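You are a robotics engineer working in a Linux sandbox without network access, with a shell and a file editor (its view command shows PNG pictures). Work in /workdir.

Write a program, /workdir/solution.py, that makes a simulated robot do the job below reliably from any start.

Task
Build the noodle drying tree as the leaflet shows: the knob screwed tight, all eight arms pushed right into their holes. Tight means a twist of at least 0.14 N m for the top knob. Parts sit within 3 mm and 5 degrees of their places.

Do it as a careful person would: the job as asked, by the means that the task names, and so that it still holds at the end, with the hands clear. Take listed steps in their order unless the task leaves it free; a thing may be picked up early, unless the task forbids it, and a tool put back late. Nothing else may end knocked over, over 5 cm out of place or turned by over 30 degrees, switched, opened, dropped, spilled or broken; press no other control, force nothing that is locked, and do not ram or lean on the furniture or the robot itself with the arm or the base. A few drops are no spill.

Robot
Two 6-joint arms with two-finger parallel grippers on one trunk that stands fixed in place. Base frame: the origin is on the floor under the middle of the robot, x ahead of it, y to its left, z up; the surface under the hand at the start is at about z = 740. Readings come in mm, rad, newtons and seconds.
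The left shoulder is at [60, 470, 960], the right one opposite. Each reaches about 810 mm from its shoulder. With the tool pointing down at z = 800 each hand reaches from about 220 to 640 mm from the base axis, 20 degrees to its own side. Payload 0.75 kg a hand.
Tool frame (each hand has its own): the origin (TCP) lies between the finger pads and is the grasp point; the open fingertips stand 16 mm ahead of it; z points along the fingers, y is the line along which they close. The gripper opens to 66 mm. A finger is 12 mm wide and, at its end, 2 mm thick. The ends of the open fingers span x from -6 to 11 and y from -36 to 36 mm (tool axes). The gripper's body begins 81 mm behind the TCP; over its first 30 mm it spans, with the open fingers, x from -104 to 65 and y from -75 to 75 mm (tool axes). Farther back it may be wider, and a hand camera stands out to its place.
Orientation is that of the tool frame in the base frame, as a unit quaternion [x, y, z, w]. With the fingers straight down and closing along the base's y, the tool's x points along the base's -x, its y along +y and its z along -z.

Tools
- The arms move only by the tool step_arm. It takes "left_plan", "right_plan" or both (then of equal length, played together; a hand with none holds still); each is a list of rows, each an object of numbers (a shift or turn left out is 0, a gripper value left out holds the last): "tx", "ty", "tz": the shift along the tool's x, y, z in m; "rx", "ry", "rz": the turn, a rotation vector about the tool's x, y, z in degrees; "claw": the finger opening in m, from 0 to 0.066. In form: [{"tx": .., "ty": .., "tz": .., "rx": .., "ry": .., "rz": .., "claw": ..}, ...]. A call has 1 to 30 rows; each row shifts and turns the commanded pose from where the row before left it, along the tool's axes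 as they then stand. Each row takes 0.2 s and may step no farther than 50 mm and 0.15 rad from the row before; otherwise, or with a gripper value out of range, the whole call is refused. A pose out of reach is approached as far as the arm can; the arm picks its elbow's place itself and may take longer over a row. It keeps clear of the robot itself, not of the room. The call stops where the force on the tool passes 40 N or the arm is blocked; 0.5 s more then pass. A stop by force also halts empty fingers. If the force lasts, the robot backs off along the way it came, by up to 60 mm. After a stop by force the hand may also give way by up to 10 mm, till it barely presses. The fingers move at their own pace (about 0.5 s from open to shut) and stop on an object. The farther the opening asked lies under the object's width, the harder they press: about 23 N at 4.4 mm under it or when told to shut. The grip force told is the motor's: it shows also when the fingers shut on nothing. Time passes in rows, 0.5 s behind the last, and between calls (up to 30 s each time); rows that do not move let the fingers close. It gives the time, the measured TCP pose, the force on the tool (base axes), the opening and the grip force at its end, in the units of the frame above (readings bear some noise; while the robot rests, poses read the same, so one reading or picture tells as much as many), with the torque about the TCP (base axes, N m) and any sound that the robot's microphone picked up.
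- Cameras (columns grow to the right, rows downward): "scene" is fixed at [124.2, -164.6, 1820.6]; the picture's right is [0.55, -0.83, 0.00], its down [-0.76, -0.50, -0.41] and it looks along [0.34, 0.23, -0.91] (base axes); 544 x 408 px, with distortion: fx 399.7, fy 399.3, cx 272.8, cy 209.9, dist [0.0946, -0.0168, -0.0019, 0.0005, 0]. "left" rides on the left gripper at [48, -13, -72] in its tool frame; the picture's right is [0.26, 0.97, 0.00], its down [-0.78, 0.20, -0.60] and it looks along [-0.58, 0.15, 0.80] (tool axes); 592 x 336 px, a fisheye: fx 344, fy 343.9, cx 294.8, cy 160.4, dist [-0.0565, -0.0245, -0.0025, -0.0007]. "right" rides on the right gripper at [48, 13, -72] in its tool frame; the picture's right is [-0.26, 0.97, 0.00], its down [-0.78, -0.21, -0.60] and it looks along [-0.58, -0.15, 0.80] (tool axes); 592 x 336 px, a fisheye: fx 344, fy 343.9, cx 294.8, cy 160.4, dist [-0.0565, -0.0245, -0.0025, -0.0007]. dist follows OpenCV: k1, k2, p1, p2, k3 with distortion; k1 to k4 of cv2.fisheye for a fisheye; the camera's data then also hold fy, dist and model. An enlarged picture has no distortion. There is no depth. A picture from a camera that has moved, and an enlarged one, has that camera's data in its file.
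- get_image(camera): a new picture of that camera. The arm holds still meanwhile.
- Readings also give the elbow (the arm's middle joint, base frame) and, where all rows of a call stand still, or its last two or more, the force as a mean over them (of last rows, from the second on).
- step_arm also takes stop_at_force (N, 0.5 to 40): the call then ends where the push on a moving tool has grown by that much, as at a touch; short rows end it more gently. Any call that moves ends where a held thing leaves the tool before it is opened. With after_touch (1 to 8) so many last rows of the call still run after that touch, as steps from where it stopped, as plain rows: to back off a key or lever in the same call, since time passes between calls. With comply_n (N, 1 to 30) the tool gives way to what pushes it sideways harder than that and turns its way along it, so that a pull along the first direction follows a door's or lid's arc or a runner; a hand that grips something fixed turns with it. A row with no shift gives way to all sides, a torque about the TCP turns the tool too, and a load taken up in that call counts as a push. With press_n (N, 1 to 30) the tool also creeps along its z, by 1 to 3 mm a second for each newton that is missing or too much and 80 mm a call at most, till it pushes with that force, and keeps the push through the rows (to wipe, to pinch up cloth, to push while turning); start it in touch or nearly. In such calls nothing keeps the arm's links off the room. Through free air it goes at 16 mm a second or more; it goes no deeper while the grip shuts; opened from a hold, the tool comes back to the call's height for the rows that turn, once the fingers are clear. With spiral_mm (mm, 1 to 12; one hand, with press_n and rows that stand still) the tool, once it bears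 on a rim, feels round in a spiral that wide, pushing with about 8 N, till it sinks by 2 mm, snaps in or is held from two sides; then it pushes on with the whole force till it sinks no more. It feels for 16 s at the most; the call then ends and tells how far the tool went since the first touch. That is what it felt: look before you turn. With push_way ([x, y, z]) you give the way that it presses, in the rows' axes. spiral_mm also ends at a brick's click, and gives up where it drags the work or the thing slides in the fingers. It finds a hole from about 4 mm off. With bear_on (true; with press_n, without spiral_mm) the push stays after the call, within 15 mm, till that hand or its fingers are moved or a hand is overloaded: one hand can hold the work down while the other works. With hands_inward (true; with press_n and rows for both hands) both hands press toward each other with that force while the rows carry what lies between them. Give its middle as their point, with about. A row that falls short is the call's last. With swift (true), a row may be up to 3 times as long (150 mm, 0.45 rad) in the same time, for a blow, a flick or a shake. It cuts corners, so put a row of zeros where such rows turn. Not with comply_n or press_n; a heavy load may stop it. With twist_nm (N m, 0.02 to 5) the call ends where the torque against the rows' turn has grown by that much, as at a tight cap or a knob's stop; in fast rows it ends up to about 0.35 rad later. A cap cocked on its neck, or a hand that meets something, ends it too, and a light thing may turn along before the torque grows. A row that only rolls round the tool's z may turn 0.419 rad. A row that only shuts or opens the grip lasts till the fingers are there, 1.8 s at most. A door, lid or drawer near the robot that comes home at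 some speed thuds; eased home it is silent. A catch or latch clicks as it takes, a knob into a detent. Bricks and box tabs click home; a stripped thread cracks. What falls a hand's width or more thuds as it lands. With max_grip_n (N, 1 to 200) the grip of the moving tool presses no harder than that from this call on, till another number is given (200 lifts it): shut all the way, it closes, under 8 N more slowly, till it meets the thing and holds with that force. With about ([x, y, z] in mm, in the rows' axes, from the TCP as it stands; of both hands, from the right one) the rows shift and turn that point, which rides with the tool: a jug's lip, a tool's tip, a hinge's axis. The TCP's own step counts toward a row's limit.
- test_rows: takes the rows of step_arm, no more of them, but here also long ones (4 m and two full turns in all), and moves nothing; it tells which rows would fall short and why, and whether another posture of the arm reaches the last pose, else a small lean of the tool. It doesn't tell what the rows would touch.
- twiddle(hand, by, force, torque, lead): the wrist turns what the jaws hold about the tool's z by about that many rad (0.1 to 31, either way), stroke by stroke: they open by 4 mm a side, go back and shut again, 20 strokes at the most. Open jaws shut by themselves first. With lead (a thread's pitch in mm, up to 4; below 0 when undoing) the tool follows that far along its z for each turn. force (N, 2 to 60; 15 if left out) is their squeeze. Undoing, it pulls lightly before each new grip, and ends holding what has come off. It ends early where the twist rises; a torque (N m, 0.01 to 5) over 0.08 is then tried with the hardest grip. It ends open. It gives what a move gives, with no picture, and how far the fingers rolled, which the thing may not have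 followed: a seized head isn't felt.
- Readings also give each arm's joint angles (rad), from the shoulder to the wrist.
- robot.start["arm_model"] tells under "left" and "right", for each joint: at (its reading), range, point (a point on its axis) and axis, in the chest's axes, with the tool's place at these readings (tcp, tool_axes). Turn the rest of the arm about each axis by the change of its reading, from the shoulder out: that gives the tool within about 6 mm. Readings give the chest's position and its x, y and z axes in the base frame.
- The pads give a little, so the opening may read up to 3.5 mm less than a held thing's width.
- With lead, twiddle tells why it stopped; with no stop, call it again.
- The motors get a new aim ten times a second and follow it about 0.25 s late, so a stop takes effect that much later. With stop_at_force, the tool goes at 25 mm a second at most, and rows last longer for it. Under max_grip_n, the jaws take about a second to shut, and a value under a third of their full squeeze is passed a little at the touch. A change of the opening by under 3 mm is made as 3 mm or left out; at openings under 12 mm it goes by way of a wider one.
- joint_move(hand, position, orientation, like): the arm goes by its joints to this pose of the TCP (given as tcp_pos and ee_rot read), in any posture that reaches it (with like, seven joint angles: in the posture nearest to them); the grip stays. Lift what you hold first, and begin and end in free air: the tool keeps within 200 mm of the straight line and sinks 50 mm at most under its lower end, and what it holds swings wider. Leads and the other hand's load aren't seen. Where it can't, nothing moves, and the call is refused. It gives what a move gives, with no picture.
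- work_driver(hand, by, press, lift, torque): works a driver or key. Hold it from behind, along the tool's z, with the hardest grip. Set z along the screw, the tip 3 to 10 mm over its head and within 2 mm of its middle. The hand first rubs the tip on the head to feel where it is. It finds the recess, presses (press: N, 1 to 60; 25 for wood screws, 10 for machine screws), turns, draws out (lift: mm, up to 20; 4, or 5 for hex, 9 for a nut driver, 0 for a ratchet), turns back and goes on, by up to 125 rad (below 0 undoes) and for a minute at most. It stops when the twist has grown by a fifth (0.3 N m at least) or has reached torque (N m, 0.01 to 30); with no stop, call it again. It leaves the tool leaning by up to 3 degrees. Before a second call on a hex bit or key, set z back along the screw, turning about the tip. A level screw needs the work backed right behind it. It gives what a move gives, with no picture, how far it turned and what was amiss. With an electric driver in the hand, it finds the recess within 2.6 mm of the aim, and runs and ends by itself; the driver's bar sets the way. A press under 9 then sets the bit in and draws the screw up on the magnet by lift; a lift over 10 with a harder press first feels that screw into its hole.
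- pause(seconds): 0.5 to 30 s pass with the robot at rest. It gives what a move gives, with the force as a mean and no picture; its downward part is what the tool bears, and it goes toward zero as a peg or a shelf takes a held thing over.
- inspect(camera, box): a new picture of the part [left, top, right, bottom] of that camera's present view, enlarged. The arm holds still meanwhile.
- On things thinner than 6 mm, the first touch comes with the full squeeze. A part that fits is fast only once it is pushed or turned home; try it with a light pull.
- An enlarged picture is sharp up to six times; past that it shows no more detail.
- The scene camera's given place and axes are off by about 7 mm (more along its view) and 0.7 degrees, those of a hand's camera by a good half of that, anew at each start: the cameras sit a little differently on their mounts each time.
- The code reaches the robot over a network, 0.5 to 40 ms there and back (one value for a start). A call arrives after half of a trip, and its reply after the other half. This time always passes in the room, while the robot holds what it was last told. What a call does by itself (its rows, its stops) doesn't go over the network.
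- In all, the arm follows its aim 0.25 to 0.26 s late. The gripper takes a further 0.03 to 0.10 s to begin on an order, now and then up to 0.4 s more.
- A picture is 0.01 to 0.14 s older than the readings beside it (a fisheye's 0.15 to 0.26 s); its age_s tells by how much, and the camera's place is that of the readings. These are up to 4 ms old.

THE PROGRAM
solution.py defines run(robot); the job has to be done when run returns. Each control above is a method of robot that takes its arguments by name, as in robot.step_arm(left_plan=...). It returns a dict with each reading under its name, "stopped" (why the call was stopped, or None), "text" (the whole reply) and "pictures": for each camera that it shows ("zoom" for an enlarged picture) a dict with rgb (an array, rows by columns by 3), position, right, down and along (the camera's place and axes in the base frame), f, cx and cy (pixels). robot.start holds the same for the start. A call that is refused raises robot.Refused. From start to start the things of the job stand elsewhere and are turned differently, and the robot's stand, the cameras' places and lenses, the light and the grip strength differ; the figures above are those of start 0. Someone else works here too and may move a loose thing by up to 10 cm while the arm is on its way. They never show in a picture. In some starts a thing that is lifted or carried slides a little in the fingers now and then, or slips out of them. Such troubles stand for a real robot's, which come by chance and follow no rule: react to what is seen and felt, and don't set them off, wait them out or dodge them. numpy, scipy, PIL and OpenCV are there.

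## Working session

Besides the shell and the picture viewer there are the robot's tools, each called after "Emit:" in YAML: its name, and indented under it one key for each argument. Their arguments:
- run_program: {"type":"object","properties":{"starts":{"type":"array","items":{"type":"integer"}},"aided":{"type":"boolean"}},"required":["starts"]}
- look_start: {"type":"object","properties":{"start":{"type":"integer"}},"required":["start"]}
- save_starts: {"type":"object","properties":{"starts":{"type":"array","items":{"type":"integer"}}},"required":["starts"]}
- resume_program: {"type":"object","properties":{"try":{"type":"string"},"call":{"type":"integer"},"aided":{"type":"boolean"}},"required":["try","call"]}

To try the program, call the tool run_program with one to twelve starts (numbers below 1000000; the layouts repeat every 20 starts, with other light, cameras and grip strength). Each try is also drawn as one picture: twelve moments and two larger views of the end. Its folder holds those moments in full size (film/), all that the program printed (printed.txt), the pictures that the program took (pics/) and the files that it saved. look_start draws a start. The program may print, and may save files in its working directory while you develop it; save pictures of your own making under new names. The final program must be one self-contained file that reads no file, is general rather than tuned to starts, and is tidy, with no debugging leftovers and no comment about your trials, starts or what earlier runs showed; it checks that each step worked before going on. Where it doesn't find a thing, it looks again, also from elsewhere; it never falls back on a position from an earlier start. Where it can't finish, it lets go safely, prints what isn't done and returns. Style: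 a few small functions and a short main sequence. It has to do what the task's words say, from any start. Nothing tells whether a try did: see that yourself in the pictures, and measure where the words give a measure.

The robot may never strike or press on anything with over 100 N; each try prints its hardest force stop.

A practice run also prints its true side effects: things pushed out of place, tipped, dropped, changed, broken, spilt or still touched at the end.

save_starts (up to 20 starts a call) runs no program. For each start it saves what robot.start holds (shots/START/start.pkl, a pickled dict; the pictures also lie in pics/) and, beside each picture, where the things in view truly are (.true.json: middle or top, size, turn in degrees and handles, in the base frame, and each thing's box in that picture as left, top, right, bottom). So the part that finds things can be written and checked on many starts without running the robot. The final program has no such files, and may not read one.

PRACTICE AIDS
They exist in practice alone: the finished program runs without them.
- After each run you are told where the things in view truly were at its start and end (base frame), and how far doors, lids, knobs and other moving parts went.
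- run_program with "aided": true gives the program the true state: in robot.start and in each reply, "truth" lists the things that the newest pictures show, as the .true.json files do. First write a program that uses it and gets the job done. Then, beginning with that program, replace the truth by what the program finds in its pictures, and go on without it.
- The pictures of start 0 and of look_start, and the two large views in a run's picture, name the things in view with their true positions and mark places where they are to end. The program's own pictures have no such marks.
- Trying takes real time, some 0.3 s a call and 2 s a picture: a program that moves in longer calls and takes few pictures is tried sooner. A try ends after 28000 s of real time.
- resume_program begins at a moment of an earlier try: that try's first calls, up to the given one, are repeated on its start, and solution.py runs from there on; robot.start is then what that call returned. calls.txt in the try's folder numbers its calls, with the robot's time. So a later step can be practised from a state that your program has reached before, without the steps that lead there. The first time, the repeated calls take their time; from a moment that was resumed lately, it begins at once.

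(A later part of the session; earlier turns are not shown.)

```bash
cd /workdir; cat src/10_geometry.py src/20_parts.py
```

```text
"""Builds the noodle drying tree with two arms.

The parts are found by fitting their outlines to the edges in the pictures. The arms
are calibrated on the same outlines. One hand then places each part while the other
hand's camera watches. Units: mm, rad and N, unless a name says degrees.
"""
import heapq
import itertools
from contextlib import suppress
from copy import copy
from functools import cache, cached_property

import cv2
import numpy as np
from scipy.spatial import ConvexHull
from scipy.spatial.transform import Rotation

TABLE = 740.0
UP = np.array([0.0, 0.0, 1.0])
DEG = np.pi / 180


class Trouble(Exception):
    """A step did not work out."""


class Hopeless(Exception):
    """Something cannot be done, however often it is tried."""


# ---------------------------------------------------------------- poses

def turn(v):
    return cv2.Rodrigues(np.asarray(v, float))[0]


def turn_of(R):
    return Rotation.from_matrix(R).as_rotvec()


def yawed(angle):
    return turn([0, 0, angle])


def pose(p=(0, 0, 0), R=None):
    T = np.eye(4)
    T[:3, 3] = p
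    if R is not None:
        T[:3, :3] = R
    return T


def twist(x):
    return pose(x[:3], turn(x[3:6]))


def nudged(T, x):
    """T shifted by x[:3] and turned about its origin by x[3:], in base axes."""
    return pose(T[:3, 3] + x[:3], turn(x[3:6]) @ T[:3, :3])


def slid(T, x):
    """T shifted by x[:2] in the level and turned about the vertical by x[2]."""
    return nudged(T, [x[0], x[1], 0, 0, 0, x[2]])


def lifted(T, height):
    return pose(height * UP) @ T


def gap_to(A, B):
    return np.r_[B[:3, 3] - A[:3, 3], turn_of(B[:3, :3] @ A[:3, :3].T)]


def inv(T):
    return pose(-T[:3, :3].T @ T[:3, 3], T[:3, :3].T)


def apply(T, points):
    return np.asarray(points, float) @ T[:3, :3].T + T[:3, 3]


def norm(v):
    return np.linalg.norm(v, axis=-1)


def unit(v):
    return v / np.linalg.norm(v, axis=-1, keepdims=True)


def bearing(v):
    return np.arctan2(v[1], v[0])


def wrap(angle, period=2 * np.pi):
    return (angle + period / 2) % period - period / 2


def pointing(azimuth, lean):
    """Tool axes with level jaws: fingers down, then raised by lean toward azimuth."""
    return yawed(azimuth) @ turn([0, np.pi - lean, 0])


def around(point, radius):
    return point + radius * np.r_[np.eye(3), -np.eye(3)]


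def backed(T, distance):
    return T @ pose([0, 0, -distance])


def level_span(a, b):
    return norm((a - b)[..., :2])


def aligning(a, b):
    """The least turn that takes direction a to direction b."""
    axis = np.cross(a, b)
    return turn(axis / (norm(axis) + 1e-12) * np.arctan2(norm(axis), a @ b))


# ---------------------------------------------------------------- shapes

class Solid:
    """A convex body, as bounding planes and as points on its surface."""

    def __init__(self, corners):
        self.corners = np.array(corners, float)
        self.hull = ConvexHull(self.corners)
        self.planes = np.unique(self.hull.equations.round(4), axis=0)
        self.middle = self.corners.mean(0)
        self.radius = norm(self.corners - self.middle).max()

    @cached_property
    def skin(self):
        points, step = [], max(5.0, self.radius / 12)
        for a, b, c in self.corners[self.hull.simplices]:
            n = int(max(norm(a - b), norm(b - c), norm(c - a)) / step) + 1
            points += [a + (b - a) * i / n + (c - a) * j / n for i in range(n + 1) for j in range(n + 1 - i)]
        points = np.vstack([self.corners, points])
        return points[np.unique(np.round(points / step), axis=0, return_index=True)[1]]

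    def heights(self, points):
        return points @ self.planes[:, :3].T + self.planes[:, 3]

    def hides(self, eye, points):
        ways, middle = unit(points - eye), self.middle - eye
        if not len(points) or middle @ middle - np.max(ways @ middle, initial=0) ** 2 > self.radius ** 2:
            return np.zeros(len(points), bool)
        a, b = self.heights(points) + 0.1, self.heights(eye) + 0.1
        cut = a / (a - b + 1e-12)
        enters = np.where(a > 0, np.where(b > 0, 2, cut), 0).max(1)
        return enters < np.where((a <= 0) & (b > 0), cut, 1).min(1)


class Shape:
    """Straight edges, rings and round walls that show in pictures, and solids that hide them."""

    def __init__(self, lines=(), rings=(), walls=(), solids=()):
        self.lines, self.rings, self.walls, self.solids = list(lines), list(rings), list(walls), list(solids)

    def __add__(self, other):
        return Shape(self.lines + other.lines, self.rings + other.rings,
                     self.walls + other.walls, self.solids + other.solids)

    def bulk(self):
        return Shape(solids=self.solids)

    @cached_property
    def corners(self):
        return np.vstack([solid.corners for solid in self.solids])

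    @cached_property
    def skin(self):
        return np.vstack([solid.skin for solid in self.solids])

    def outline(self, eye, step):
        """Points on the edges as seen from eye, and the edges' directions there."""
        lines, limbs = list(self.lines), []
        for z0, r0, z1, r1 in self.walls:
            cosine = (r0 - (r0 - r1) / (z1 - z0) * (eye[2] - z0)) / (norm(eye[:2]) + 1e-9)
            limb = np.arccos(np.clip(cosine, -1, 1))
            if limbs and limbs[-1][0] == (z0, r0) and abs(limb - limbs[-1][1]) > 0.01:
                arc = np.linspace(limbs[-1][1], limb, int(abs(limb - limbs[-1][1]) * 8) + 2)
                spans = [[(a, z0, r0), (b, z0, r0)] for a, b in zip(arc, arc[1:])]
            else:
                spans = []
            spans += [[(limb, z0, r0), (limb, z1, r1)]] * int(abs(cosine) < 1)
            lines += [[yawed(bearing(eye) + side * a) @ [r, 0, z] for a, z, r in span] for span in spans for side in (1, -1)]
            limbs.append(((z1, r1), limb))
        points, ways = [np.zeros((0, 3))], [np.zeros((0, 3))]
        for a, b in np.reshape(np.array(lines, float), (-1, 2, 3)):
            n = int(np.clip(norm(b - a) / step, 1, 250))
            points.append(a + (b - a) * (np.arange(n)[:, None] + 0.5) / n)
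            ways.append(np.tile(unit(b - a), (n, 1)))
        for T, r in self.rings:
            a = np.linspace(0, 2 * np.pi, int(np.clip(2 * np.pi * r / step, 10, 250)), endpoint=False)
            points.append(apply(T, np.c_[r * np.cos(a), r * np.sin(a), 0 * a]))
            ways.append(np.c_[-np.sin(a), np.cos(a), 0 * a] @ T[:3, :3].T)
        return np.vstack(points), np.vstack(ways)

    def distance(self, points):
        """How near the points come to the solids; below zero inside, never overrated."""
        least = 40.0
        for solid in self.solids:
            away = points - solid.middle
            near = points[np.einsum('ij,ij->i', away, away) < (solid.radius + max(least, 0)) ** 2]
            if len(near):
                least = min(least, solid.heights(near).max(1).min())
        return least


def box(xs, ys, zs):
    return Shape(solids=[Solid(list(itertools.product(xs, ys, zs)))])


def frame(width, depth, z):
    corners = np.array([[1, 1, 1], [-1, 1, 1], [-1, -1, 1], [1, -1, 1]]) * [width / 2, depth / 2, z]
    return Shape([(corners[i - 1], corners[i]) for i in range(4)])


def block(width, depth, z0, z1):
    low, high = frame(width, depth, z0), frame(width, depth, z1)
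    uprights = Shape([(a[0], b[0]) for a, b in zip(low.lines, high.lines)])
    return low + high + uprights + box((-width / 2, width / 2), (-depth / 2, depth / 2), (z0, z1))


def rings(*levels):
    return Shape(rings=[(pose([0, 0, z]), r) for z, r in levels])


def turned(*profile):
    """A round body from its (z, radius) profile, without rims."""
    a = np.linspace(0, 2 * np.pi, 32, endpoint=False)
    corners = np.vstack([np.c_[r * np.cos(a), r * np.sin(a), z + 0 * a] for z, r in profile])
    return Shape(walls=[p + q for p, q in zip(profile, profile[1:])], solids=[Solid(corners)])


def drum(height, radius):
    profile = (-height / 2, radius), (height / 2, radius)
    return turned(*profile) + rings(*profile)


# ---------------------------------------------------------------- the parts and the hand

def hole_pose(angle):
    """A side hole's mouth in its hub's frame, z pointing out."""
    return pose(R=yawed(angle)) @ pose([30, 0, 0], turn([0, np.pi / 2, 0]))


def hub(first_hole):
    holes = [(backed(hole_pose(first_hole + k * np.pi / 2), 0.05), 5.7) for k in range(4)]
    return drum(24, 30) + frame(14.4, 14.4, 12) + frame(14.4, 14.4, -12) + Shape(rings=holes)


def sleeve(height):
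    return drum(height, 16) + rings((height / 2, 11), (-height / 2, 11))


FIRST_HOLE = {'dark hub': 0.0, 'red hub': np.pi / 4}
KNOB_PROFILE = (-14.5, 9.8), (-3.5, 15.0), (7.5, 15.0), (14.5, 9.0)
SHAPES = {
    'parts board': block(260, 290, -4, 4),
    'dowel board': block(200, 290, -4, 4),
    'base': block(150, 150, -8, 16) + block(146, 146, -16, -8).bulk() + frame(15.8, 15.8, 16),
    'post': block(14, 14, -114.5, 98.5) + turned((98.5, 2.8), (114, 2.8)),
    'long sleeve': sleeve(100),
    'dark hub': hub(FIRST_HOLE['dark hub']),
    'short sleeve': sleeve(40),
    'red hub': hub(FIRST_HOLE['red hub']),
    'washer': drum(9, 20) + rings((4.5, 3.3), (-4.5, 3.3)),
    'knob': turned(*KNOB_PROFILE) + rings(*KNOB_PROFILE, (-14.5, 3.3)),
    'dowel': turned((-70, 3.2), (-67.7, 4.5), (67.7, 4.5), (70, 3.2)) + rings((-70, 3.2), (70, 3.2)),
}
# The post's two cradles and the dowels' two rails stand on their boards.
SHAPES['parts board'] += box((-70, -60), (103, 127), (4, 18)) + box((60, 70), (103, 127), (4, 18))
SHAPES['dowel board'] += box((-49, -41), (-133, 133), (4, 19)) + box((41, 49), (-133, 133), (4, 19))


def half_length(kind):
    return -SHAPES[kind].corners[:, 2].min()


def finger(side):
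    """One finger, y counted from its pad."""
    levels = (16, -1, 10, 2), (-36, -24, 29, 22), (-50, -32, 33, 25), (-58, -28, 28, 25), (-75, -23, 23, 25)
    return Shape(solids=[Solid([(x, side * y, z) for z, x0, x1, thick in levels for x in (x0, x1) for y in (0, thick)])])


def finger_edges(side):
    edges = [(-1.5, 0, 14.8), (-20.5, 5.3, -39.2)], [(-1.5, 0, 14.8), (9.5, 0, 14.8)], [(9.5, 2, 14.8), (15.6, 15.9, -16.9)]
    return Shape([np.array(edge) * [1, side, 1] for edge in edges])


FINGERS = {side: finger(side) for side in (1, -1)}
FINGER_EDGES = {side: finger_edges(side) for side in (1, -1)}
PALM = {side: box((-27, 27), (-76, 76), (-106, -73)) + box((-38, 30), (-32, 32), (-230, -100))
        + box((-104, -42), (-24, 24), (-135, -86)) + box((42, 66), lens_housing, (-88, -66))
        for side, lens_housing in (('left', (-27, -3)), ('right', (3, 27)))}
FOREARM_SHAPE = box((-320, 25), (-35, 35), (-30, 30))


class Thing:
    """A part or board. T is its pose in the base frame, z along its axis; it rides on its carrier.

    One that is not sure has been seen from afar only; one that has entered is started in its seat.
    """

    def __init__(self, kind, T, sure=True):
        self.kind, self.shape, self.carrier, self.place = kind, SHAPES[kind], None, T
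        self.sure, self.entered = sure, False

    @property
    def corners(self):
        return apply(self.T, self.shape.corners)

    @property
    def T(self):
        return self.carrier.T @ self.place if self.carrier else self.place

    @T.setter
    def T(self, T):
        place = inv(self.carrier.T) @ T if self.carrier else T
        self.place = pose(place[:3, 3], turn(turn_of(place[:3, :3])))

    @property
    def at(self):
        return self.T[:3, 3]

    @property
    def axis(self):
        return self.T[:3, 2]

    def ride_on(self, carrier):
        T = self.T
        self.carrier = carrier
        self.T = T

    def level_out(self, within=np.pi):
        """Take the axis to be upright or level, if it is that nearly so."""
        exact = unit(self.axis * (UP if abs(self.axis[2]) > 0.7 else 1 - UP))
        if exact @ self.axis > np.cos(within):
            self.T = pose(self.at, aligning(self.axis, exact) @ self.T[:3, :3])

    def rides_on(self, carrier):
        return self.carrier is carrier or (isinstance(self.carrier, Thing) and self.carrier.rides_on(carrier))
```

```bash
cd /workdir; cat src/30_vision.py
```

```text
# ---------------------------------------------------------------- pictures

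RED, GREEN, BLUE = range(3)
LAB_WEIGHTS = np.float32([1, 1.5, 1.5])
# Bevels and glare shift whole edges, so an outline is placed no better than this, however many points it has.
EDGE_BIAS = 0.1


class Lens:
    def __init__(self, picture):
        self.size = np.array(picture['rgb'].shape[1::-1])
        self.f = np.array([picture['f'], picture.get('fy', picture['f'])])
        self.c = np.array([picture['cx'], picture['cy']])
        self.model, self.dist = picture.get('model'), picture.get('dist')
        axes = np.column_stack([picture['right'], picture['down'], picture['along']])
        self.told = pose(picture['position'], Rotation.from_matrix(axes).as_matrix())

    def pixels(self, points):
        """Where points given in the camera's frame show."""
        x = points[..., :2] / np.maximum(points[..., 2:], 1e-3)
        r2, k = np.sum(x * x, -1, keepdims=True) + 1e-12, self.dist
        if self.model == 'fisheye':
            t = np.minimum(np.arctan(np.sqrt(r2)), 1.25)
            x = x * t * np.polyval([k[3], k[2], k[1], k[0], 1], t * t) / np.sqrt(r2)
        return x * self.f + self.c

    def shows(self, pixels, margin=3):
        return np.all((pixels > margin) & (pixels < self.size - 1 - margin), -1)

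    def window(self, points):
        """The box to enlarge for a look at points given in the camera's frame."""
        pixels = self.pixels(points)
        low, high = pixels.min(0), pixels.max(0)
        half = max((high - low).max() / 2, self.size[0] / 12)
        middle = np.clip((low + high) / 2, 12, self.size - 12)
        return [int(v) for v in np.r_[np.maximum(middle - half, 0), np.minimum(middle + half, self.size)]]


class View(Lens):
    """A picture; T is the best guess of its camera's pose, screens are the robot's parts in it."""

    def __init__(self, picture, T=None, screens=()):
        super().__init__(picture)
        self.picture, self.screens = picture, list(screens)
        self.T = self.told if T is None else T

    @cached_property
    def lab(self):
        lab = cv2.cvtColor(self.picture['rgb'].astype(np.float32) / 255, cv2.COLOR_RGB2Lab)
        return cv2.GaussianBlur(lab * LAB_WEIGHTS, (0, 0), 0.8)

    def shrunk(self, factor, hidden=()):
        """A coarser copy, with the shapes at the hidden poses (base frame) as further screens."""
        size = np.round(self.size / (factor if factor > 1.2 else 1)).astype(int)
        f, c = self.f * size / self.size, (self.c + 0.5) * size / self.size - 0.5
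        rgb = cv2.resize(self.picture['rgb'], size, interpolation=cv2.INTER_AREA)
        return View(dict(self.picture, rgb=rgb, f=f[0], fy=f[1], cx=c[0], cy=c[1]), self.T,
                    self.screens + [(shape, inv(self.T) @ T) for shape, T in hidden])

    def pixels_of(self, points):
        return self.pixels(apply(inv(self.T), points))

    @cached_property
    def clear(self):
        """1 where no screen blocks the view, else 0."""
        clear = np.pad(np.ones(self.size[::-1] - 4, np.float32), 2)
        for shape, M in self.screens:
            for solid in shape.solids:
                points = apply(M, solid.skin)
                pixels = self.pixels(points[points[:, 2] > 15])
                if len(pixels):
                    cv2.fillConvexPoly(clear, cv2.convexHull(np.int32(pixels)), 0)
        return clear

    def outline(self, shape, M, others=(), step=4.0):
        """The visible edge points of a shape at M (camera frame), their pixels and normals."""
        eye = inv(M)[:3, 3]
        points, ways = shape.outline(eye, step * max(norm(eye), 70) / self.f[0])
        seen = apply(M, points)
        keep = (seen[:, 2] > 15) & self.shows(self.pixels(seen))
        for other, N in [(shape, M), *others, *(self.screens if shape.solids else ())]:
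            if other.solids and keep.any():
                N = inv(N)
                for solid in other.solids:
                    keep[keep] = ~solid.hides(N[:3, 3], apply(N, seen[keep]))
        pixels = self.pixels(seen[keep])
        along = unit(self.pixels(seen[keep] + 0.1 * ways[keep] @ M[:3, :3].T) - pixels + 1e-9)
        return points[keep], pixels, along[:, ::-1] * [1, -1]

    def edges_near(self, pixels, normals, reach):
        """The four strongest edges across each outline point: their offsets and how sure they are."""
        steps = np.arange(-np.ceil(reach) - 2, np.ceil(reach) + 3)
        line = pixels[:, None] + normals[:, None] * steps[:, None]
        along = normals[:, None, ::-1] * [1, -1]
        profile = sum(cv2.remap(self.lab, np.float32(line + side * along), None, cv2.INTER_LINEAR,
                                borderMode=cv2.BORDER_REPLICATE) for side in (-1.5, 0, 1.5)) / 3
        slope = norm(profile[:, 2:] - profile[:, :-2]) / 2
        a, b, c = slope[:, :-2], slope[:, 1:-1], slope[:, 2:]
        peaks = np.where((b >= a) & (b > c), b, 0)
        offsets = steps[2:-2] + np.clip(0.5 * (a - c) / np.minimum(a - 2 * b + c, -1e-6), -0.5, 0.5)
        best = np.argsort(-peaks, 1)[:, :4]
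        peaks = np.take_along_axis(peaks, best, 1)
        sure = peaks ** 2 / (peaks ** 2 + 1.2 ** 2) * np.sqrt(peaks / (peaks[:, :1] + 1e-6))
        return np.take_along_axis(offsets, best, 1), sure


class Plan:
    """Views laid flat on the level z and averaged: the colours, and the edges by their direction."""

    def __init__(self, views, low, high, z, grain, hidden=()):
        x, y = np.meshgrid(np.arange(low[0], high[0], grain), np.arange(low[1], high[1], grain))
        self.grain, self.points = grain, np.stack([x, y, z + 0 * x], -1)
        self.colours, self.edges, self.cover = 0, 0, 0
        for view in views:
            view = view.shrunk(grain * view.f[0] / norm(self.points.mean((0, 1)) - view.T[:3, 3]), hidden)
            seen = apply(inv(view.T), self.points)
            pixels = np.float32(view.pixels(seen))
            lab = cv2.remap(view.lab, pixels, None, cv2.INTER_LINEAR)
            clear = cv2.erode(cv2.remap(view.clear, pixels, None, cv2.INTER_NEAREST), None) * (seen[..., 2] > 0.5 * norm(seen))
            weight = np.float32(clear * (view.T[2, 3] - z) ** 2 / norm(seen) ** 3 * 400)
            gx, gy = (cv2.Sobel(lab, cv2.CV_32F, *d) / 8 for d in ((1, 0), (0, 1)))
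            xx, xy, yy = ((a * b).sum(2) for a, b in ((gx, gx), (gx, gy), (gy, gy)))
            sure, angle = weight * (xx + yy) / (xx + yy + 6), 0.5 * np.arctan2(2 * xy, xx - yy)
            self.edges += np.array([sure * np.cos(angle - np.float32(k * np.pi / 12)) ** 12 for k in range(12)])
            self.colours += lab * weight[..., None]
            self.cover += weight
        self.colours /= self.cover[..., None] + 1e-6
        self.edges = np.array([cv2.GaussianBlur(edges / (self.cover + 0.1), (0, 0), 0.8) for edges in self.edges])

    def tint(self, more, less):
        """How much more there is of one colour channel than of another."""
        rgb = cv2.cvtColor(self.colours / LAB_WEIGHTS, cv2.COLOR_Lab2RGB) + 0.02
        return np.log(rgb[..., more] / rgb[..., less]).clip(max=1)

    def rises(self, values):
        """For 24 directions: how surely the values rise that way."""
        gx, gy = (cv2.Sobel(values, cv2.CV_32F, *d) / 8 for d in ((1, 0), (0, 1)))
        scale = cv2.erode(np.float32(self.cover > 0.05), None) / np.sqrt(gx ** 2 + gy ** 2 + 0.03 ** 2)
        return np.array([scale * (gx * np.cos(a) + gy * np.sin(a)) for a in np.arange(24) * np.pi / 12])

    def scores(self, edges, points, ways):
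        """For each place, how well the edges bear out an outline that is set down there."""
        steps = np.round(points[:, :2] / self.grain).astype(int)
        kinds = np.round(bearing(ways.T) / np.pi * 12 + 6).astype(int) % len(edges)
        rim, (rows, columns) = np.abs(steps).max(), self.cover.shape
        edges = np.pad(edges, [(0, 0), (rim, rim), (rim, rim)])
        return sum(edges[k, v:v + rows, u:u + columns] for k, (u, v) in zip(kinds, steps + rim)) / len(points)


def fit(pairs, model, spread, reaches, x=None):
    """Fit parameters x, each known beforehand to its spread, so that outlines lie on edges.

    pairs holds (view, shape), and model(x) gives each shape's pose in its view's frame.
    Returns x and, for each pair, the share of its outline that found an edge and the outline's length.
    """
    spread = np.asarray(spread, float)
    x = np.zeros(len(spread)) if x is None else np.array(x, float)
    found, count = np.zeros(len(pairs)), np.zeros(len(pairs))
    for reach in reaches:
        poses, seen = model(x), []
        for i, (view, shape) in enumerate(pairs):
            others = [(s, N) for k, ((v, s), N) in enumerate(zip(pairs, poses)) if v is view and k != i and shape.solids]
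            points, pixels, normals = view.outline(shape, poses[i], others)
            if len(points):
                seen.append((i, points, pixels, normals, *view.edges_near(pixels, normals, reach)))
        if not seen:
            break
        offsets, sure = (np.vstack([s[k] for s in seen]) for k in (4, 5))
        slopes = []
        for step in np.diag(spread) * 1e-4:
            moved = model(x + step) if step.max() > 1e-9 else poses
            slopes.append(np.concatenate([
                np.zeros(len(points)) if np.array_equal(moved[i], poses[i])
                else np.sum((pairs[i][0].pixels(apply(moved[i], points)) - pixels) * normals, 1) * 1e4
                for i, points, pixels, normals, _, _ in seen]))
        J, start = np.transpose(slopes), x
        owner = np.concatenate([np.full(len(s[1]), s[0]) for s in seen])
        count = np.bincount(owner, minlength=len(pairs))
        bias = (count * [(EDGE_BIAS * view.f[0] / max(norm(M[:3, 3]), 70)) ** 2 for (view, _), M in zip(pairs, poses)])[owner, None]
        for width in reach * np.array([0.6, 0.5, 0.4, 0.35, 0.3, 0.3]):
            miss = offsets - (J @ ((x - start) / spread))[:, None]
            likely = sure * np.exp(-0.5 * (miss / width) ** 2)
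            weight = likely / (likely.sum(1, keepdims=True) + 0.15) / (2 * width ** 2 + bias)
            x = x + spread * np.linalg.solve((J.T * weight.sum(1)) @ J + np.eye(len(x)),
                                             J.T @ (weight * miss).sum(1) - x / spread)
        found = np.bincount(owner, likely.max(1), len(pairs)) / np.maximum(count, 1)
    return x, found, count
```

```bash
cd /workdir; cat src/40_arm.py src/50_workshop.py
```

```text
# ---------------------------------------------------------------- the arms

UPPER_ARM, FOREARM, HAND, ELBOW_BEND = 305.8, 300.0, 199.7, 0.1963
TOOL_AXES = turn([0, np.pi / 2, 0])
# How far a joint's command has to lead it against friction, for a falling and a rising angle.
LEAD = np.array([[-0.12, -1.8, -0.78, -0.1, -0.3, -0.15], [0.16, -0.2, -0.1, 0.15, 0.2, 0.15]]) * DEG
JITTER = np.array([0.05, 0.17, 0.12, 0.08, 0.08, 0.1]) * DEG
LEAST_MOVE = np.array([0.04, 0.04, 0.05, 0.15, 0.1, 0.2]) * DEG
ROW_KEYS = 'tx', 'ty', 'tz', 'rx', 'ry', 'rz'
OPEN = 66.0


def strain(q):
    """How awkward a posture is: near full stretch, near a straight wrist, or twisted."""
    return 0.15 / max(q[2] - 0.2, 0.01) + 0.15 / max(abs(q[4]) - 0.12, 0.01) + 0.15 * (q[3] ** 2 + 0.5 * q[5] ** 2)


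class Arm:
    """One arm. Calibration sets the offsets of its joints, its shoulder's mount and its camera's."""

    def __init__(self, robot, side, readings):
        self.robot, self.side, self.readings = robot, side, readings
        self.sign = 1 if side == 'left' else -1
        self.mirror = np.array([self.sign, 1, 1, self.sign, 1, self.sign])
        model = readings['arm_model'][side]
        self.used = [j for j, (low, high) in enumerate(model['range']) if high > low]
        self.limits = np.array(model['range'])[self.used].T
        self.shoulder = np.round(np.add(readings['chest position'], model['point'][1]))
        self.rest = np.array([-0.7 * self.sign, -0.5, 2.2, 0.0, 1.2, 0.0])
        self.offset, self.mount = np.zeros(6), pose(self.shoulder)
        self.picture = readings['pictures'][side]
        self.camera = self.told_camera = inv(self.told) @ Lens(self.picture).told
        self.forget_aim()

    def forget_aim(self):
        """After a stop, the robot goes on from where the arm stands."""
        self.extra_lead = np.zeros((2, 6))
        self.command = self.aim(self.q)

    def aim(self, q, ways=0):
        """The command that takes each joint to q as it falls (-1) or rises (1), or that holds it there (0)."""
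        lead = LEAD * [1, 0.72 + np.sin(q[1] + ELBOW_BEND), 1, 1, 1, 1] + self.extra_lead
        return q - self.offset + lead.mean(0) + ways * (lead[1] - lead[0]) / 2

    def reading(self, name):
        return np.array(self.readings[f'{self.side}_{name}'])

    def angles(self, told):
        """The motors' angles, refined by a told tool pose. The right arm's are mirrored."""
        read = self.reading('joint angles')[self.used] * self.mirror
        fine = min(self.postures(self.mount @ pose(-self.shoulder) @ told), key=lambda q: norm(q - read), default=read)
        return fine if norm(fine - read) < 0.1 else read

    @property
    def told(self):
        return pose(self.reading('tcp_pos'), Rotation.from_quat(self.reading('ee_rot')).as_matrix())

    @property
    def q(self):
        return self.angles(self.told) + self.offset

    @property
    def T(self):
        return self.forward(self.q)

    @property
    def gap(self):
        return float(self.reading('finger_gap'))

    def forearm(self, q):
        """The forearm's pose at the wrist, x along it."""
        waist, upper = yawed(-q[0]), q[1] + ELBOW_BEND
        axes = waist @ turn([0, q[1] + q[2] - np.pi / 2, 0])
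        return self.mount @ pose(UPPER_ARM * waist @ [np.sin(upper), 0, np.cos(upper)] + FOREARM * axes[:, 0], axes)

    def forward(self, q):
        wrist = turn([-q[3], 0, 0]) @ turn([0, q[4], 0]) @ turn([-q[5], 0, 0])
        return self.forearm(q) @ pose(HAND * wrist[:, 0], wrist @ TOOL_AXES)

    def postures(self, T):
        """The two postures that put the tool at T, or none."""
        w = (T[:3, 3] - HAND * T[:3, 2] - self.mount[:3, 3]) @ self.mount[:3, :3]
        span = norm(w)
        if not 120 < span < UPPER_ARM + FOREARM - 3:
            return []
        at_shoulder = np.arccos((UPPER_ARM ** 2 + span ** 2 - FOREARM ** 2) / (2 * UPPER_ARM * span))
        at_elbow = np.arccos((UPPER_ARM ** 2 + FOREARM ** 2 - span ** 2) / (2 * UPPER_ARM * FOREARM))
        q = [-bearing(w), np.arccos(w[2] / span) - at_shoulder - ELBOW_BEND, np.pi - at_elbow + ELBOW_BEND]
        M = self.forearm(q)[:3, :3].T @ T[:3, :3] @ TOOL_AXES.T
        return [np.array(q + [-np.arctan2(s * M[1, 0], -s * M[2, 0]), s * np.arccos(np.clip(M[0, 0], -1, 1)),
                              -np.arctan2(s * M[0, 1], s * M[0, 2])]) for s in (1, -1)]

    def solve(self, T, near=None):
        """The posture for T within the joints' ranges: the easiest one, or that nearest to near."""
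        low, high = self.limits + self.offset + [[0.06], [-0.06]]
        return min((q for q in self.postures(T) if np.all((q > low) & (q < high))),
                   key=lambda q: strain(q) if near is None else norm(q - near), default=None)

    def viewing(self, point, azimuth, dip, distance, roll):
        """The posture in which the camera looks at a point, in that azimuth and that steeply down."""
        along = yawed(azimuth) @ [np.cos(dip), 0, -np.sin(dip)]
        R = turn(roll * along) @ pointing(azimuth, np.pi / 2 - dip) @ aligning(self.camera[:3, 2], UP)
        return self.solve(pose(point - distance * along - R @ self.camera[:3, 3], R))

    def straight(self, q, T, step):
        """The postures on a straight line from posture q to the tool pose T, or None."""
        start, path = self.forward(q), [q]
        gap = gap_to(start, T)
        count = int(max(norm(gap[:3]), 300 * norm(gap[3:])) / step) + 1
        for k in range(1, count + 1):
            path.append(self.solve(nudged(start, gap * k / count), path[-1]))
            if path[-1] is None or abs(path[-1][4]) < 0.1 or np.abs(path[-1] - path[-2]).max() > 0.25 + step / 60:
                return None
        return path[1:]

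    def body(self, q, gap):
        """The arm's shapes and their poses."""
        T = self.forward(q)
        fingers = [(FINGERS[side], T @ pose([0, side * gap / 2, 0])) for side in (1, -1)]
        return fingers + [(PALM[self.side], T), (FOREARM_SHAPE, self.forearm(q))]

    def call(self, name, **options):
        try:
            reply = getattr(self.robot, name)(**options)
        except self.robot.Refused as refusal:
            self.forget_aim()
            raise Trouble(f'the {self.side} arm refused: {refusal}')
        self.readings.update(reply)
        return reply

    def rows_to(self, command):
        before, self.command = self.command, command
        for count in itertools.count(1):
            poses = [self.forward(before + (command - before) * k / count) for k in range(count + 1)]
            steps = [inv(A) @ B for A, B in zip(poses, poses[1:])]
            steps = np.array([np.r_[D[:3, 3] / 1000, turn_of(D[:3, :3]) / DEG] for D in steps])
            if norm(steps[:, :3]).max() < 0.049 and norm(steps[:, 3:]).max() < 8.4:
                return [dict(zip(ROW_KEYS, map(float, step))) for step in steps]

    def play(self, rows, **options):
        for k in range(0, len(rows), 30):
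            reply = self.call('step_arm', **{f'{self.side}_plan': rows[k:k + 30]}, **options)
            if reply['stopped'] or 'out of reach' in reply['text']:
                self.forget_aim()
                raise Trouble(f"the {self.side} arm fell short: {reply['stopped'] or 'out of reach'}")

    def swing(self, q):
        """Go by the joints. This gets past a straight wrist, and ends the drift that relative rows build up."""
        self.extra_lead, like = np.zeros((2, 6)), np.zeros(7)
        self.command = self.aim(q)
        T, like[self.used] = pose(self.shoulder) @ inv(self.mount) @ self.forward(self.command), self.command * self.mirror
        reply = self.call('joint_move', hand=self.side, position=T[:3, 3].tolist(), like=like.tolist(),
                          orientation=Rotation.from_matrix(T[:3, :3]).as_quat().tolist())
        if reply['stopped']:
            self.forget_aim()
            raise Trouble(f"the {self.side} arm fell short: {reply['stopped']}")

    def follow(self, path, learn=0.0):
        """Run through postures, leading each joint by its friction. In free air, learn that lead from the miss."""
        rows, start = [], self.q
        moving = np.abs(np.array(path) - start).max(0) > LEAST_MOVE
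        for before, q in zip([start, *path], path):
            ways = moving * np.sign(q - before)
            for p in [q] if rows else [before, q]:
                rows += self.rows_to(self.aim(p, ways))
        self.play(rows + [{}] * 2)
        self.extra_lead += learn * np.array([ways < 0, ways > 0]) * np.clip(path[-1] - self.q, -0.01, 0.01)

    def glide(self, T, step=12.0):
        path = self.straight(self.q, T, step)
        if path is None:
            raise Trouble(f'out of reach for the {self.side} arm')
        self.follow(path)

    def settle(self, T, tries=6, tip=np.eye(4), along=1.0):
        """Bring the tool to T by short moves. The miss counts at the tip, a pose in the tool's frame; along weighs its z.

        A stiff joint jumps as it starts, so it is held wherever the others can make up for it.
        """
        def miss(q):
            return gap_to(np.eye(4), inv(T @ tip) @ self.forward(q) @ tip) * [1, 1, along, 50, 50, 50]

        for k in range(tries):
            q, options = self.q, []
            J = np.transpose([miss(q + 1e-4 * step) - miss(q) for step in np.eye(6)]) / 1e-4
            for free in itertools.product([1], (0, 1), (0, 1), [1], [1], [1]):
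                change = -np.linalg.solve((J * free).T @ (J * free) + 100 * np.eye(6), (J * free).T @ miss(q))
                options.append((np.hypot(norm(miss(q + change)), np.linalg.norm(J * free * JITTER)), change))
            expected, change = min(options, key=lambda option: option[0])
            if norm(miss(q)) < expected + 0.1 * k:
                break
            self.follow([q + change * share for share in (0.5, 1)], 0.5)

    def relax(self):
        """Aim between the leads, where friction holds the arm still."""
        self.play(self.rows_to(self.aim(self.q)))

    def roll(self, to, step=0.4, **options):
        """Turn the last joint alone. Returns why it was stopped, if it was."""
        count = int(abs(to - self.command[5]) / step) + 1
        rows = [{'rz': float((self.command[5] - to) / count / DEG)}] * count
        stopped = self.call('step_arm', **{f'{self.side}_plan': rows}, **options)['stopped']
        self.command = np.r_[self.command[:5], to]
        if stopped:
            self.forget_aim()
        return stopped

    def set_gap(self, gap):
        self.play([{'claw': float(np.clip(gap, 0, OPEN)) / 1000}, {}])

# ---------------------------------------------------------------- the workshop

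TUCKED = -0.35, 1.5
HOLDING = np.array([0.0, -0.2, 1.85, 0.0, 1.3, 0.0])
# Shifts of the tool: up, toward the shoulder, back along the fingers and to the side.
WAYS_OUT = np.array([(70, 0, 0, 0), (0, 0, 70, 0), (150, 40, 0, 0), (60, 0, 120, 0), (230, 100, 0, 0), (100, 180, 0, 0),
                     (50, 20, 0, 120), (50, 20, 0, -120), (200, 150, 0, 130), (200, 150, 0, -130)])


def spread(mm, degrees):
    """Spreads for a pose; each may be one number or three, in base axes."""
    return np.r_[np.broadcast_to(mm, 3), np.broadcast_to(degrees, 3) * DEG] + 1e-6


class Room:
    """What one arm and its load have to keep clear of as things stand now, or once it is alone."""

    def __init__(self, shop, arm, without=(), alone=False):
        self.arm, partner = arm, shop.partner(arm)
        self.floor = min([TABLE] + [t.corners[:, 2].min() for t in without])
        self.load = [(t.shape, inv(arm.T) @ t.T) for t in shop.things if t.rides_on(arm)]
        standing = [(t.shape, t.T) for t in shop.things if not t.rides_on(arm) and t not in without] + shop.keep_out
        self.large = [(shape, inv(T)) for shape, T in standing if shape.solids[0].radius > 100]
        self.points = np.vstack([apply(T, shape.skin) for shape, T in standing] + [np.zeros((1, 3))])
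        self.partner = np.vstack([apply(T, shape.skin) for shape, T in partner.body(partner.rest if alone else partner.q, partner.gap)])

    def make_way(self, shift):
        """Leave the other arm room to make that shift."""
        self.partner = np.r_[self.partner, self.partner + shift]

    def clearance(self, q, gap, loaded=False):
        least, tool = 100.0, self.arm.forward(q)
        for shape, T in self.arm.body(q, gap) + [(shape, tool @ grip) for shape, grip in self.load if loaded]:
            corners, back = apply(T, shape.corners), inv(T)
            least = min(least, corners[:, 2].min() - self.floor, shape.distance(apply(back, self.points)),
                        shape.distance(apply(back, self.partner)) - 10,
                        *(large.distance(apply(N, corners)) for large, N in self.large))
        return least

    def ways_out(self, q):
        """Postures to pass on leaving q: raised, drawn in, backed off, to the side, or with the arm tucked up."""
        T = self.arm.forward(q)
        inward = unit((self.arm.shoulder - T[:3, 3]) * [1, 1, 0])
        ways = np.array([UP, inward, -T[:3, 2], np.cross(UP, inward)])
        found = [self.arm.solve(pose(shift @ ways) @ T, q) for shift in WAYS_OUT]
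        found = [p for p in found if p is not None]
        return found + [np.r_[q[0] + swing, TUCKED, q[3:]] for swing in (0, -0.4, 0.4)]

    def route(self, goal, gap, margin=25):
        """Postures between which the arm can swing to the goal, by the shortest free way; or None."""
        arm = self.arm
        nodes = [goal, arm.q, *self.ways_out(goal), *self.ways_out(arm.q)]
        room = cache(lambda k: self.clearance(nodes[k], gap, True))

        def is_free(a, b):
            steps = between(arm, nodes[a], nodes[b], 20)
            return (b == 1 or room(b) > 0.8 * margin) and all(
                self.clearance(steps[k], gap, True) > min(margin, room(a) - 2 + 3 * k, room(b) - 2 + 3 * (len(steps) - 1 - k))
                for k in sorted(range(len(steps)), key=lambda k: k % 5))

        ways, left = [(0, 0, [0])], set(range(len(nodes)))
        while ways:
            _, length, way = heapq.heappop(ways)
            if way[-1] in left and (len(way) == 1 or is_free(*way[-2:])):
                if way[-1] == 1:
                    return [nodes[k] for k in way[::-1]]
                left.remove(way[-1])
                for k in left:
                    further = length + 0.3 + norm(nodes[k] - nodes[way[-1]])
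                    heapq.heappush(ways, (further + norm(nodes[k] - nodes[1]), further, way + [k]))
        return None


def between(arm, a, b, step):
    """Postures from a to b, about step apart at the tool."""
    ways = [gap_to(arm.forward(a + (b - a) * s), arm.forward(a + (b - a) * (s + 0.25))) for s in (0, 0.25, 0.5, 0.75)]
    length = max(sum(max(norm(way[:3]), 250 * norm(way[3:])) for way in ways), 150 * np.abs(b - a).max())
    count = int(np.ceil(length / step - 0.01))
    return [a + (b - a) * (k + 1) / count for k in range(count)]


def placed(view):
    """A hand's view, placed by its arm's calibration."""
    q = view.angles + view.arm.offset
    view.T = view.arm.forward(q) @ view.arm.camera
    view.screens = [(shape, inv(view.T) @ T) for shape, T in view.arm.body(q, view.gap)[:2] + view.beside]
    return view


class Workshop:
    """The two arms and what is known of the things on the table."""

    def __init__(self, robot):
        self.robot, readings = robot, dict(robot.start)
        self.left, self.right = Arm(robot, 'left', readings), Arm(robot, 'right', readings)
        self.things, self.keep_out, self.table_edge = [], [], 0.0
        self.last_seen, self.ruled_out = [], {}

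    def partner(self, arm):
        return self.right if arm is self.left else self.left

    def nearest_first(self, point):
        return sorted((self.left, self.right), key=lambda arm: norm(arm.shoulder - point))

    def all(self, kind):
        return [thing for thing in self.things if thing.kind == kind]

    def __getitem__(self, kind):
        return self.all(kind)[0]

    def loose(self):
        return [thing for thing in self.things if thing.carrier is None]

    def load(self, arm):
        return next((thing for thing in self.things if thing.carrier is arm), None)

    def lose(self, part):
        self.things.remove(part)
        self.last_seen = [part.at]

    def room_at(self, points, things, overhang=0):
        """How far points on the table are from its near edge, from the zones to keep out of and from these things."""
        shapes = [(thing.shape, thing.T) for thing in things] + self.keep_out
        sides = [ConvexHull(apply(T, shape.corners)[:, :2]).equations for shape, T in shapes]
        return np.min([points[..., 0] + overhang - self.table_edge] + [(points[..., :2] @ s[:, :2].T + s[:, 2]).max(-1) for s in sides], 0)

    def park(self, arm):
        """Put an arm out of the way; one that holds a part stays over the table."""
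        rest = HOLDING if self.load(arm) else arm.rest
        if np.abs(arm.q - rest).max() > 0.2:
            self.travel(arm, rest)

    def travel(self, arm, goal):
        """Swing the arm to a posture by a free way."""
        room = Room(self, arm)
        route = room.route(goal, arm.gap) or room.route(goal, arm.gap, 12) or room.route(goal, arm.gap, 3)
        if route is None:
            raise Trouble(f'no free way for the {arm.side} arm')
        arm.swing(arm.q)
        steps = [q for a, b in zip(route, route[1:]) for q in between(arm, a, b, 6)]
        for straight_wrist, stretch in itertools.groupby(steps, key=lambda q: abs(q[4]) < 0.16):
            stretch = list(stretch)
            if straight_wrist:
                arm.swing(stretch[-1])
            else:
                eased = 0.5 - 0.5 * np.cos(np.linspace(0, np.pi, len(stretch) // 4 + 3)[1:])
                arm.follow([stretch[k] for k in np.round(eased * (len(stretch) - 1)).astype(int)])

    def look(self, arm, points=None):
        """A view from the arm's camera, enlarged around the points if there are any."""
        arm.call('pause', seconds=0.5)
        if points is None:
            picture = self.robot.get_image(camera=arm.side)['pictures'][arm.side]
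        else:
            window = Lens(arm.picture).window(apply(inv(arm.T @ arm.camera), points))
            picture = self.robot.inspect(camera=arm.side, box=window)['pictures']['zoom']
        view = View(picture)
        view.arm, view.angles, view.gap = arm, arm.angles(view.told @ inv(arm.told_camera)), arm.gap
        view.poses = {thing: thing.T @ inv(thing.place) for thing in self.things}
        partner = self.partner(arm)
        view.beside = partner.body(partner.q, partner.gap)
        return placed(view)

    def refine(self, views, loose, shaky=(), reach=6.0):
        """Fit the poses of the loose things {thing: spread}, carriers first, and of the shaky views' cameras.

        Returns, for each thing, the share of its outline that found an edge.
        """
        things, shaky = list(loose), list(shaky)
        poses = [thing.T for thing in things]
        then = [[view.poses[t] @ t.place if isinstance(t.carrier, Arm) else t.T for t in things] for view in views]
        hidden = [(t.shape, t.T) for t in self.things if t not in loose]

        def moved(stood, x):
            shifts = {}
            for thing, T, dx in zip(things, stood, x.reshape(-1, 6)):
                shifts[thing] = shifts.get(thing.carrier, np.eye(4)) @ nudged(T, dx) @ inv(T)
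            return [shifts[thing] @ T for thing, T in zip(things, stood)]

        def model(x):
            sway = dict(zip(shaky, x.reshape(-1, 6)[len(things):]))
            cameras = [inv(nudged(view.T, sway[view]) if view in sway else view.T) for view in views]
            return [camera @ T for camera, stood in zip(cameras, then) for T in moved(stood, x)]

        spreads = np.concatenate([*loose.values()] + [spread(1.5, 0.3)] * len(shaky))
        x = None
        for grain, reaches in (reach / 10, (10, 7, 5)), (reach / 25, (7, 4)), (reach / 60, (5, 3, 2.5)):
            coarse = [v.shrunk(grain * v.f[0] / max(min(norm(gap_to(v.T, T)[:3]) for T in poses), 80), hidden) for v in views]
            x, found, count = fit([(v, t.shape) for v in coarse for t in things], model, spreads, reaches, x)
        for thing, T in zip(things, moved(poses, x)):
            thing.T = T
        for view, dx in zip(shaky, x.reshape(-1, 6)[len(things):]):
            view.T = nudged(view.T, dx)
        found, count = (a.reshape(len(views), -1).sum(0) for a in (found * count, count))
        return dict(zip(things, found / (count + 10)))

    def watch(self, arm, point, azimuth, dip, distance, subjects=(), unlike=()):
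        """Bring the arm's camera to look at a point, as nearly as it can in that azimuth and that steeply down.

        The azimuth counts from the shoulder's bearing, inward. The direction differs from those of the views unlike.
        The other hand is left room to go on with a part that it holds.
        """
        partner, room, options = self.partner(arm), Room(self, arm), []
        if held := self.load(partner):
            room.make_way(-40 * held.axis)
        for aside, steeper, farther, roll in itertools.product(range(-75, 76, 15), (0, -10, -22, 12, 25), (0, 50, 110), (0, 30, -30)):
            heading = bearing(point - arm.shoulder) - arm.sign * (azimuth + aside) * DEG
            q = arm.viewing(point, heading, (dip + steeper) * DEG, distance + farther, roll * DEG)
            if q is not None and abs(q[4]) > 0.2:
                options.append((0.5 * strain(q) + abs(aside) / 20 + abs(steeper) / 15 + farther / 70 + abs(roll) / 80, q))
        screens = partner.body(partner.q, partner.gap) + [(t.shape, t.T) for t in self.things if t not in subjects]
        spots = [p for p in around(point, 14) if all(shape.distance(apply(inv(T), [p])) > 1 for shape, T in screens)] + [point + 14 * UP]
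        for most_hidden, (_, q) in itertools.product((0.3, 0.7), sorted(options, key=lambda option: option[0])):
            eye = (arm.forward(q) @ arm.camera)[:3, 3]
            alike = any(abs(unit(eye - point) @ unit(view.T[:3, 3] - point)) > 0.75 for view in unlike)
            hidden = np.any([solid.hides(apply(inv(T), eye), apply(inv(T), spots))
                             for shape, T in screens for solid in shape.solids], 0)
            if not alike and hidden.mean() < most_hidden and room.clearance(q, arm.gap, True) > 20 and room.route(q, arm.gap):
                return self.travel(arm, q)
        raise Trouble(f'no place for the {arm.side} camera')
```

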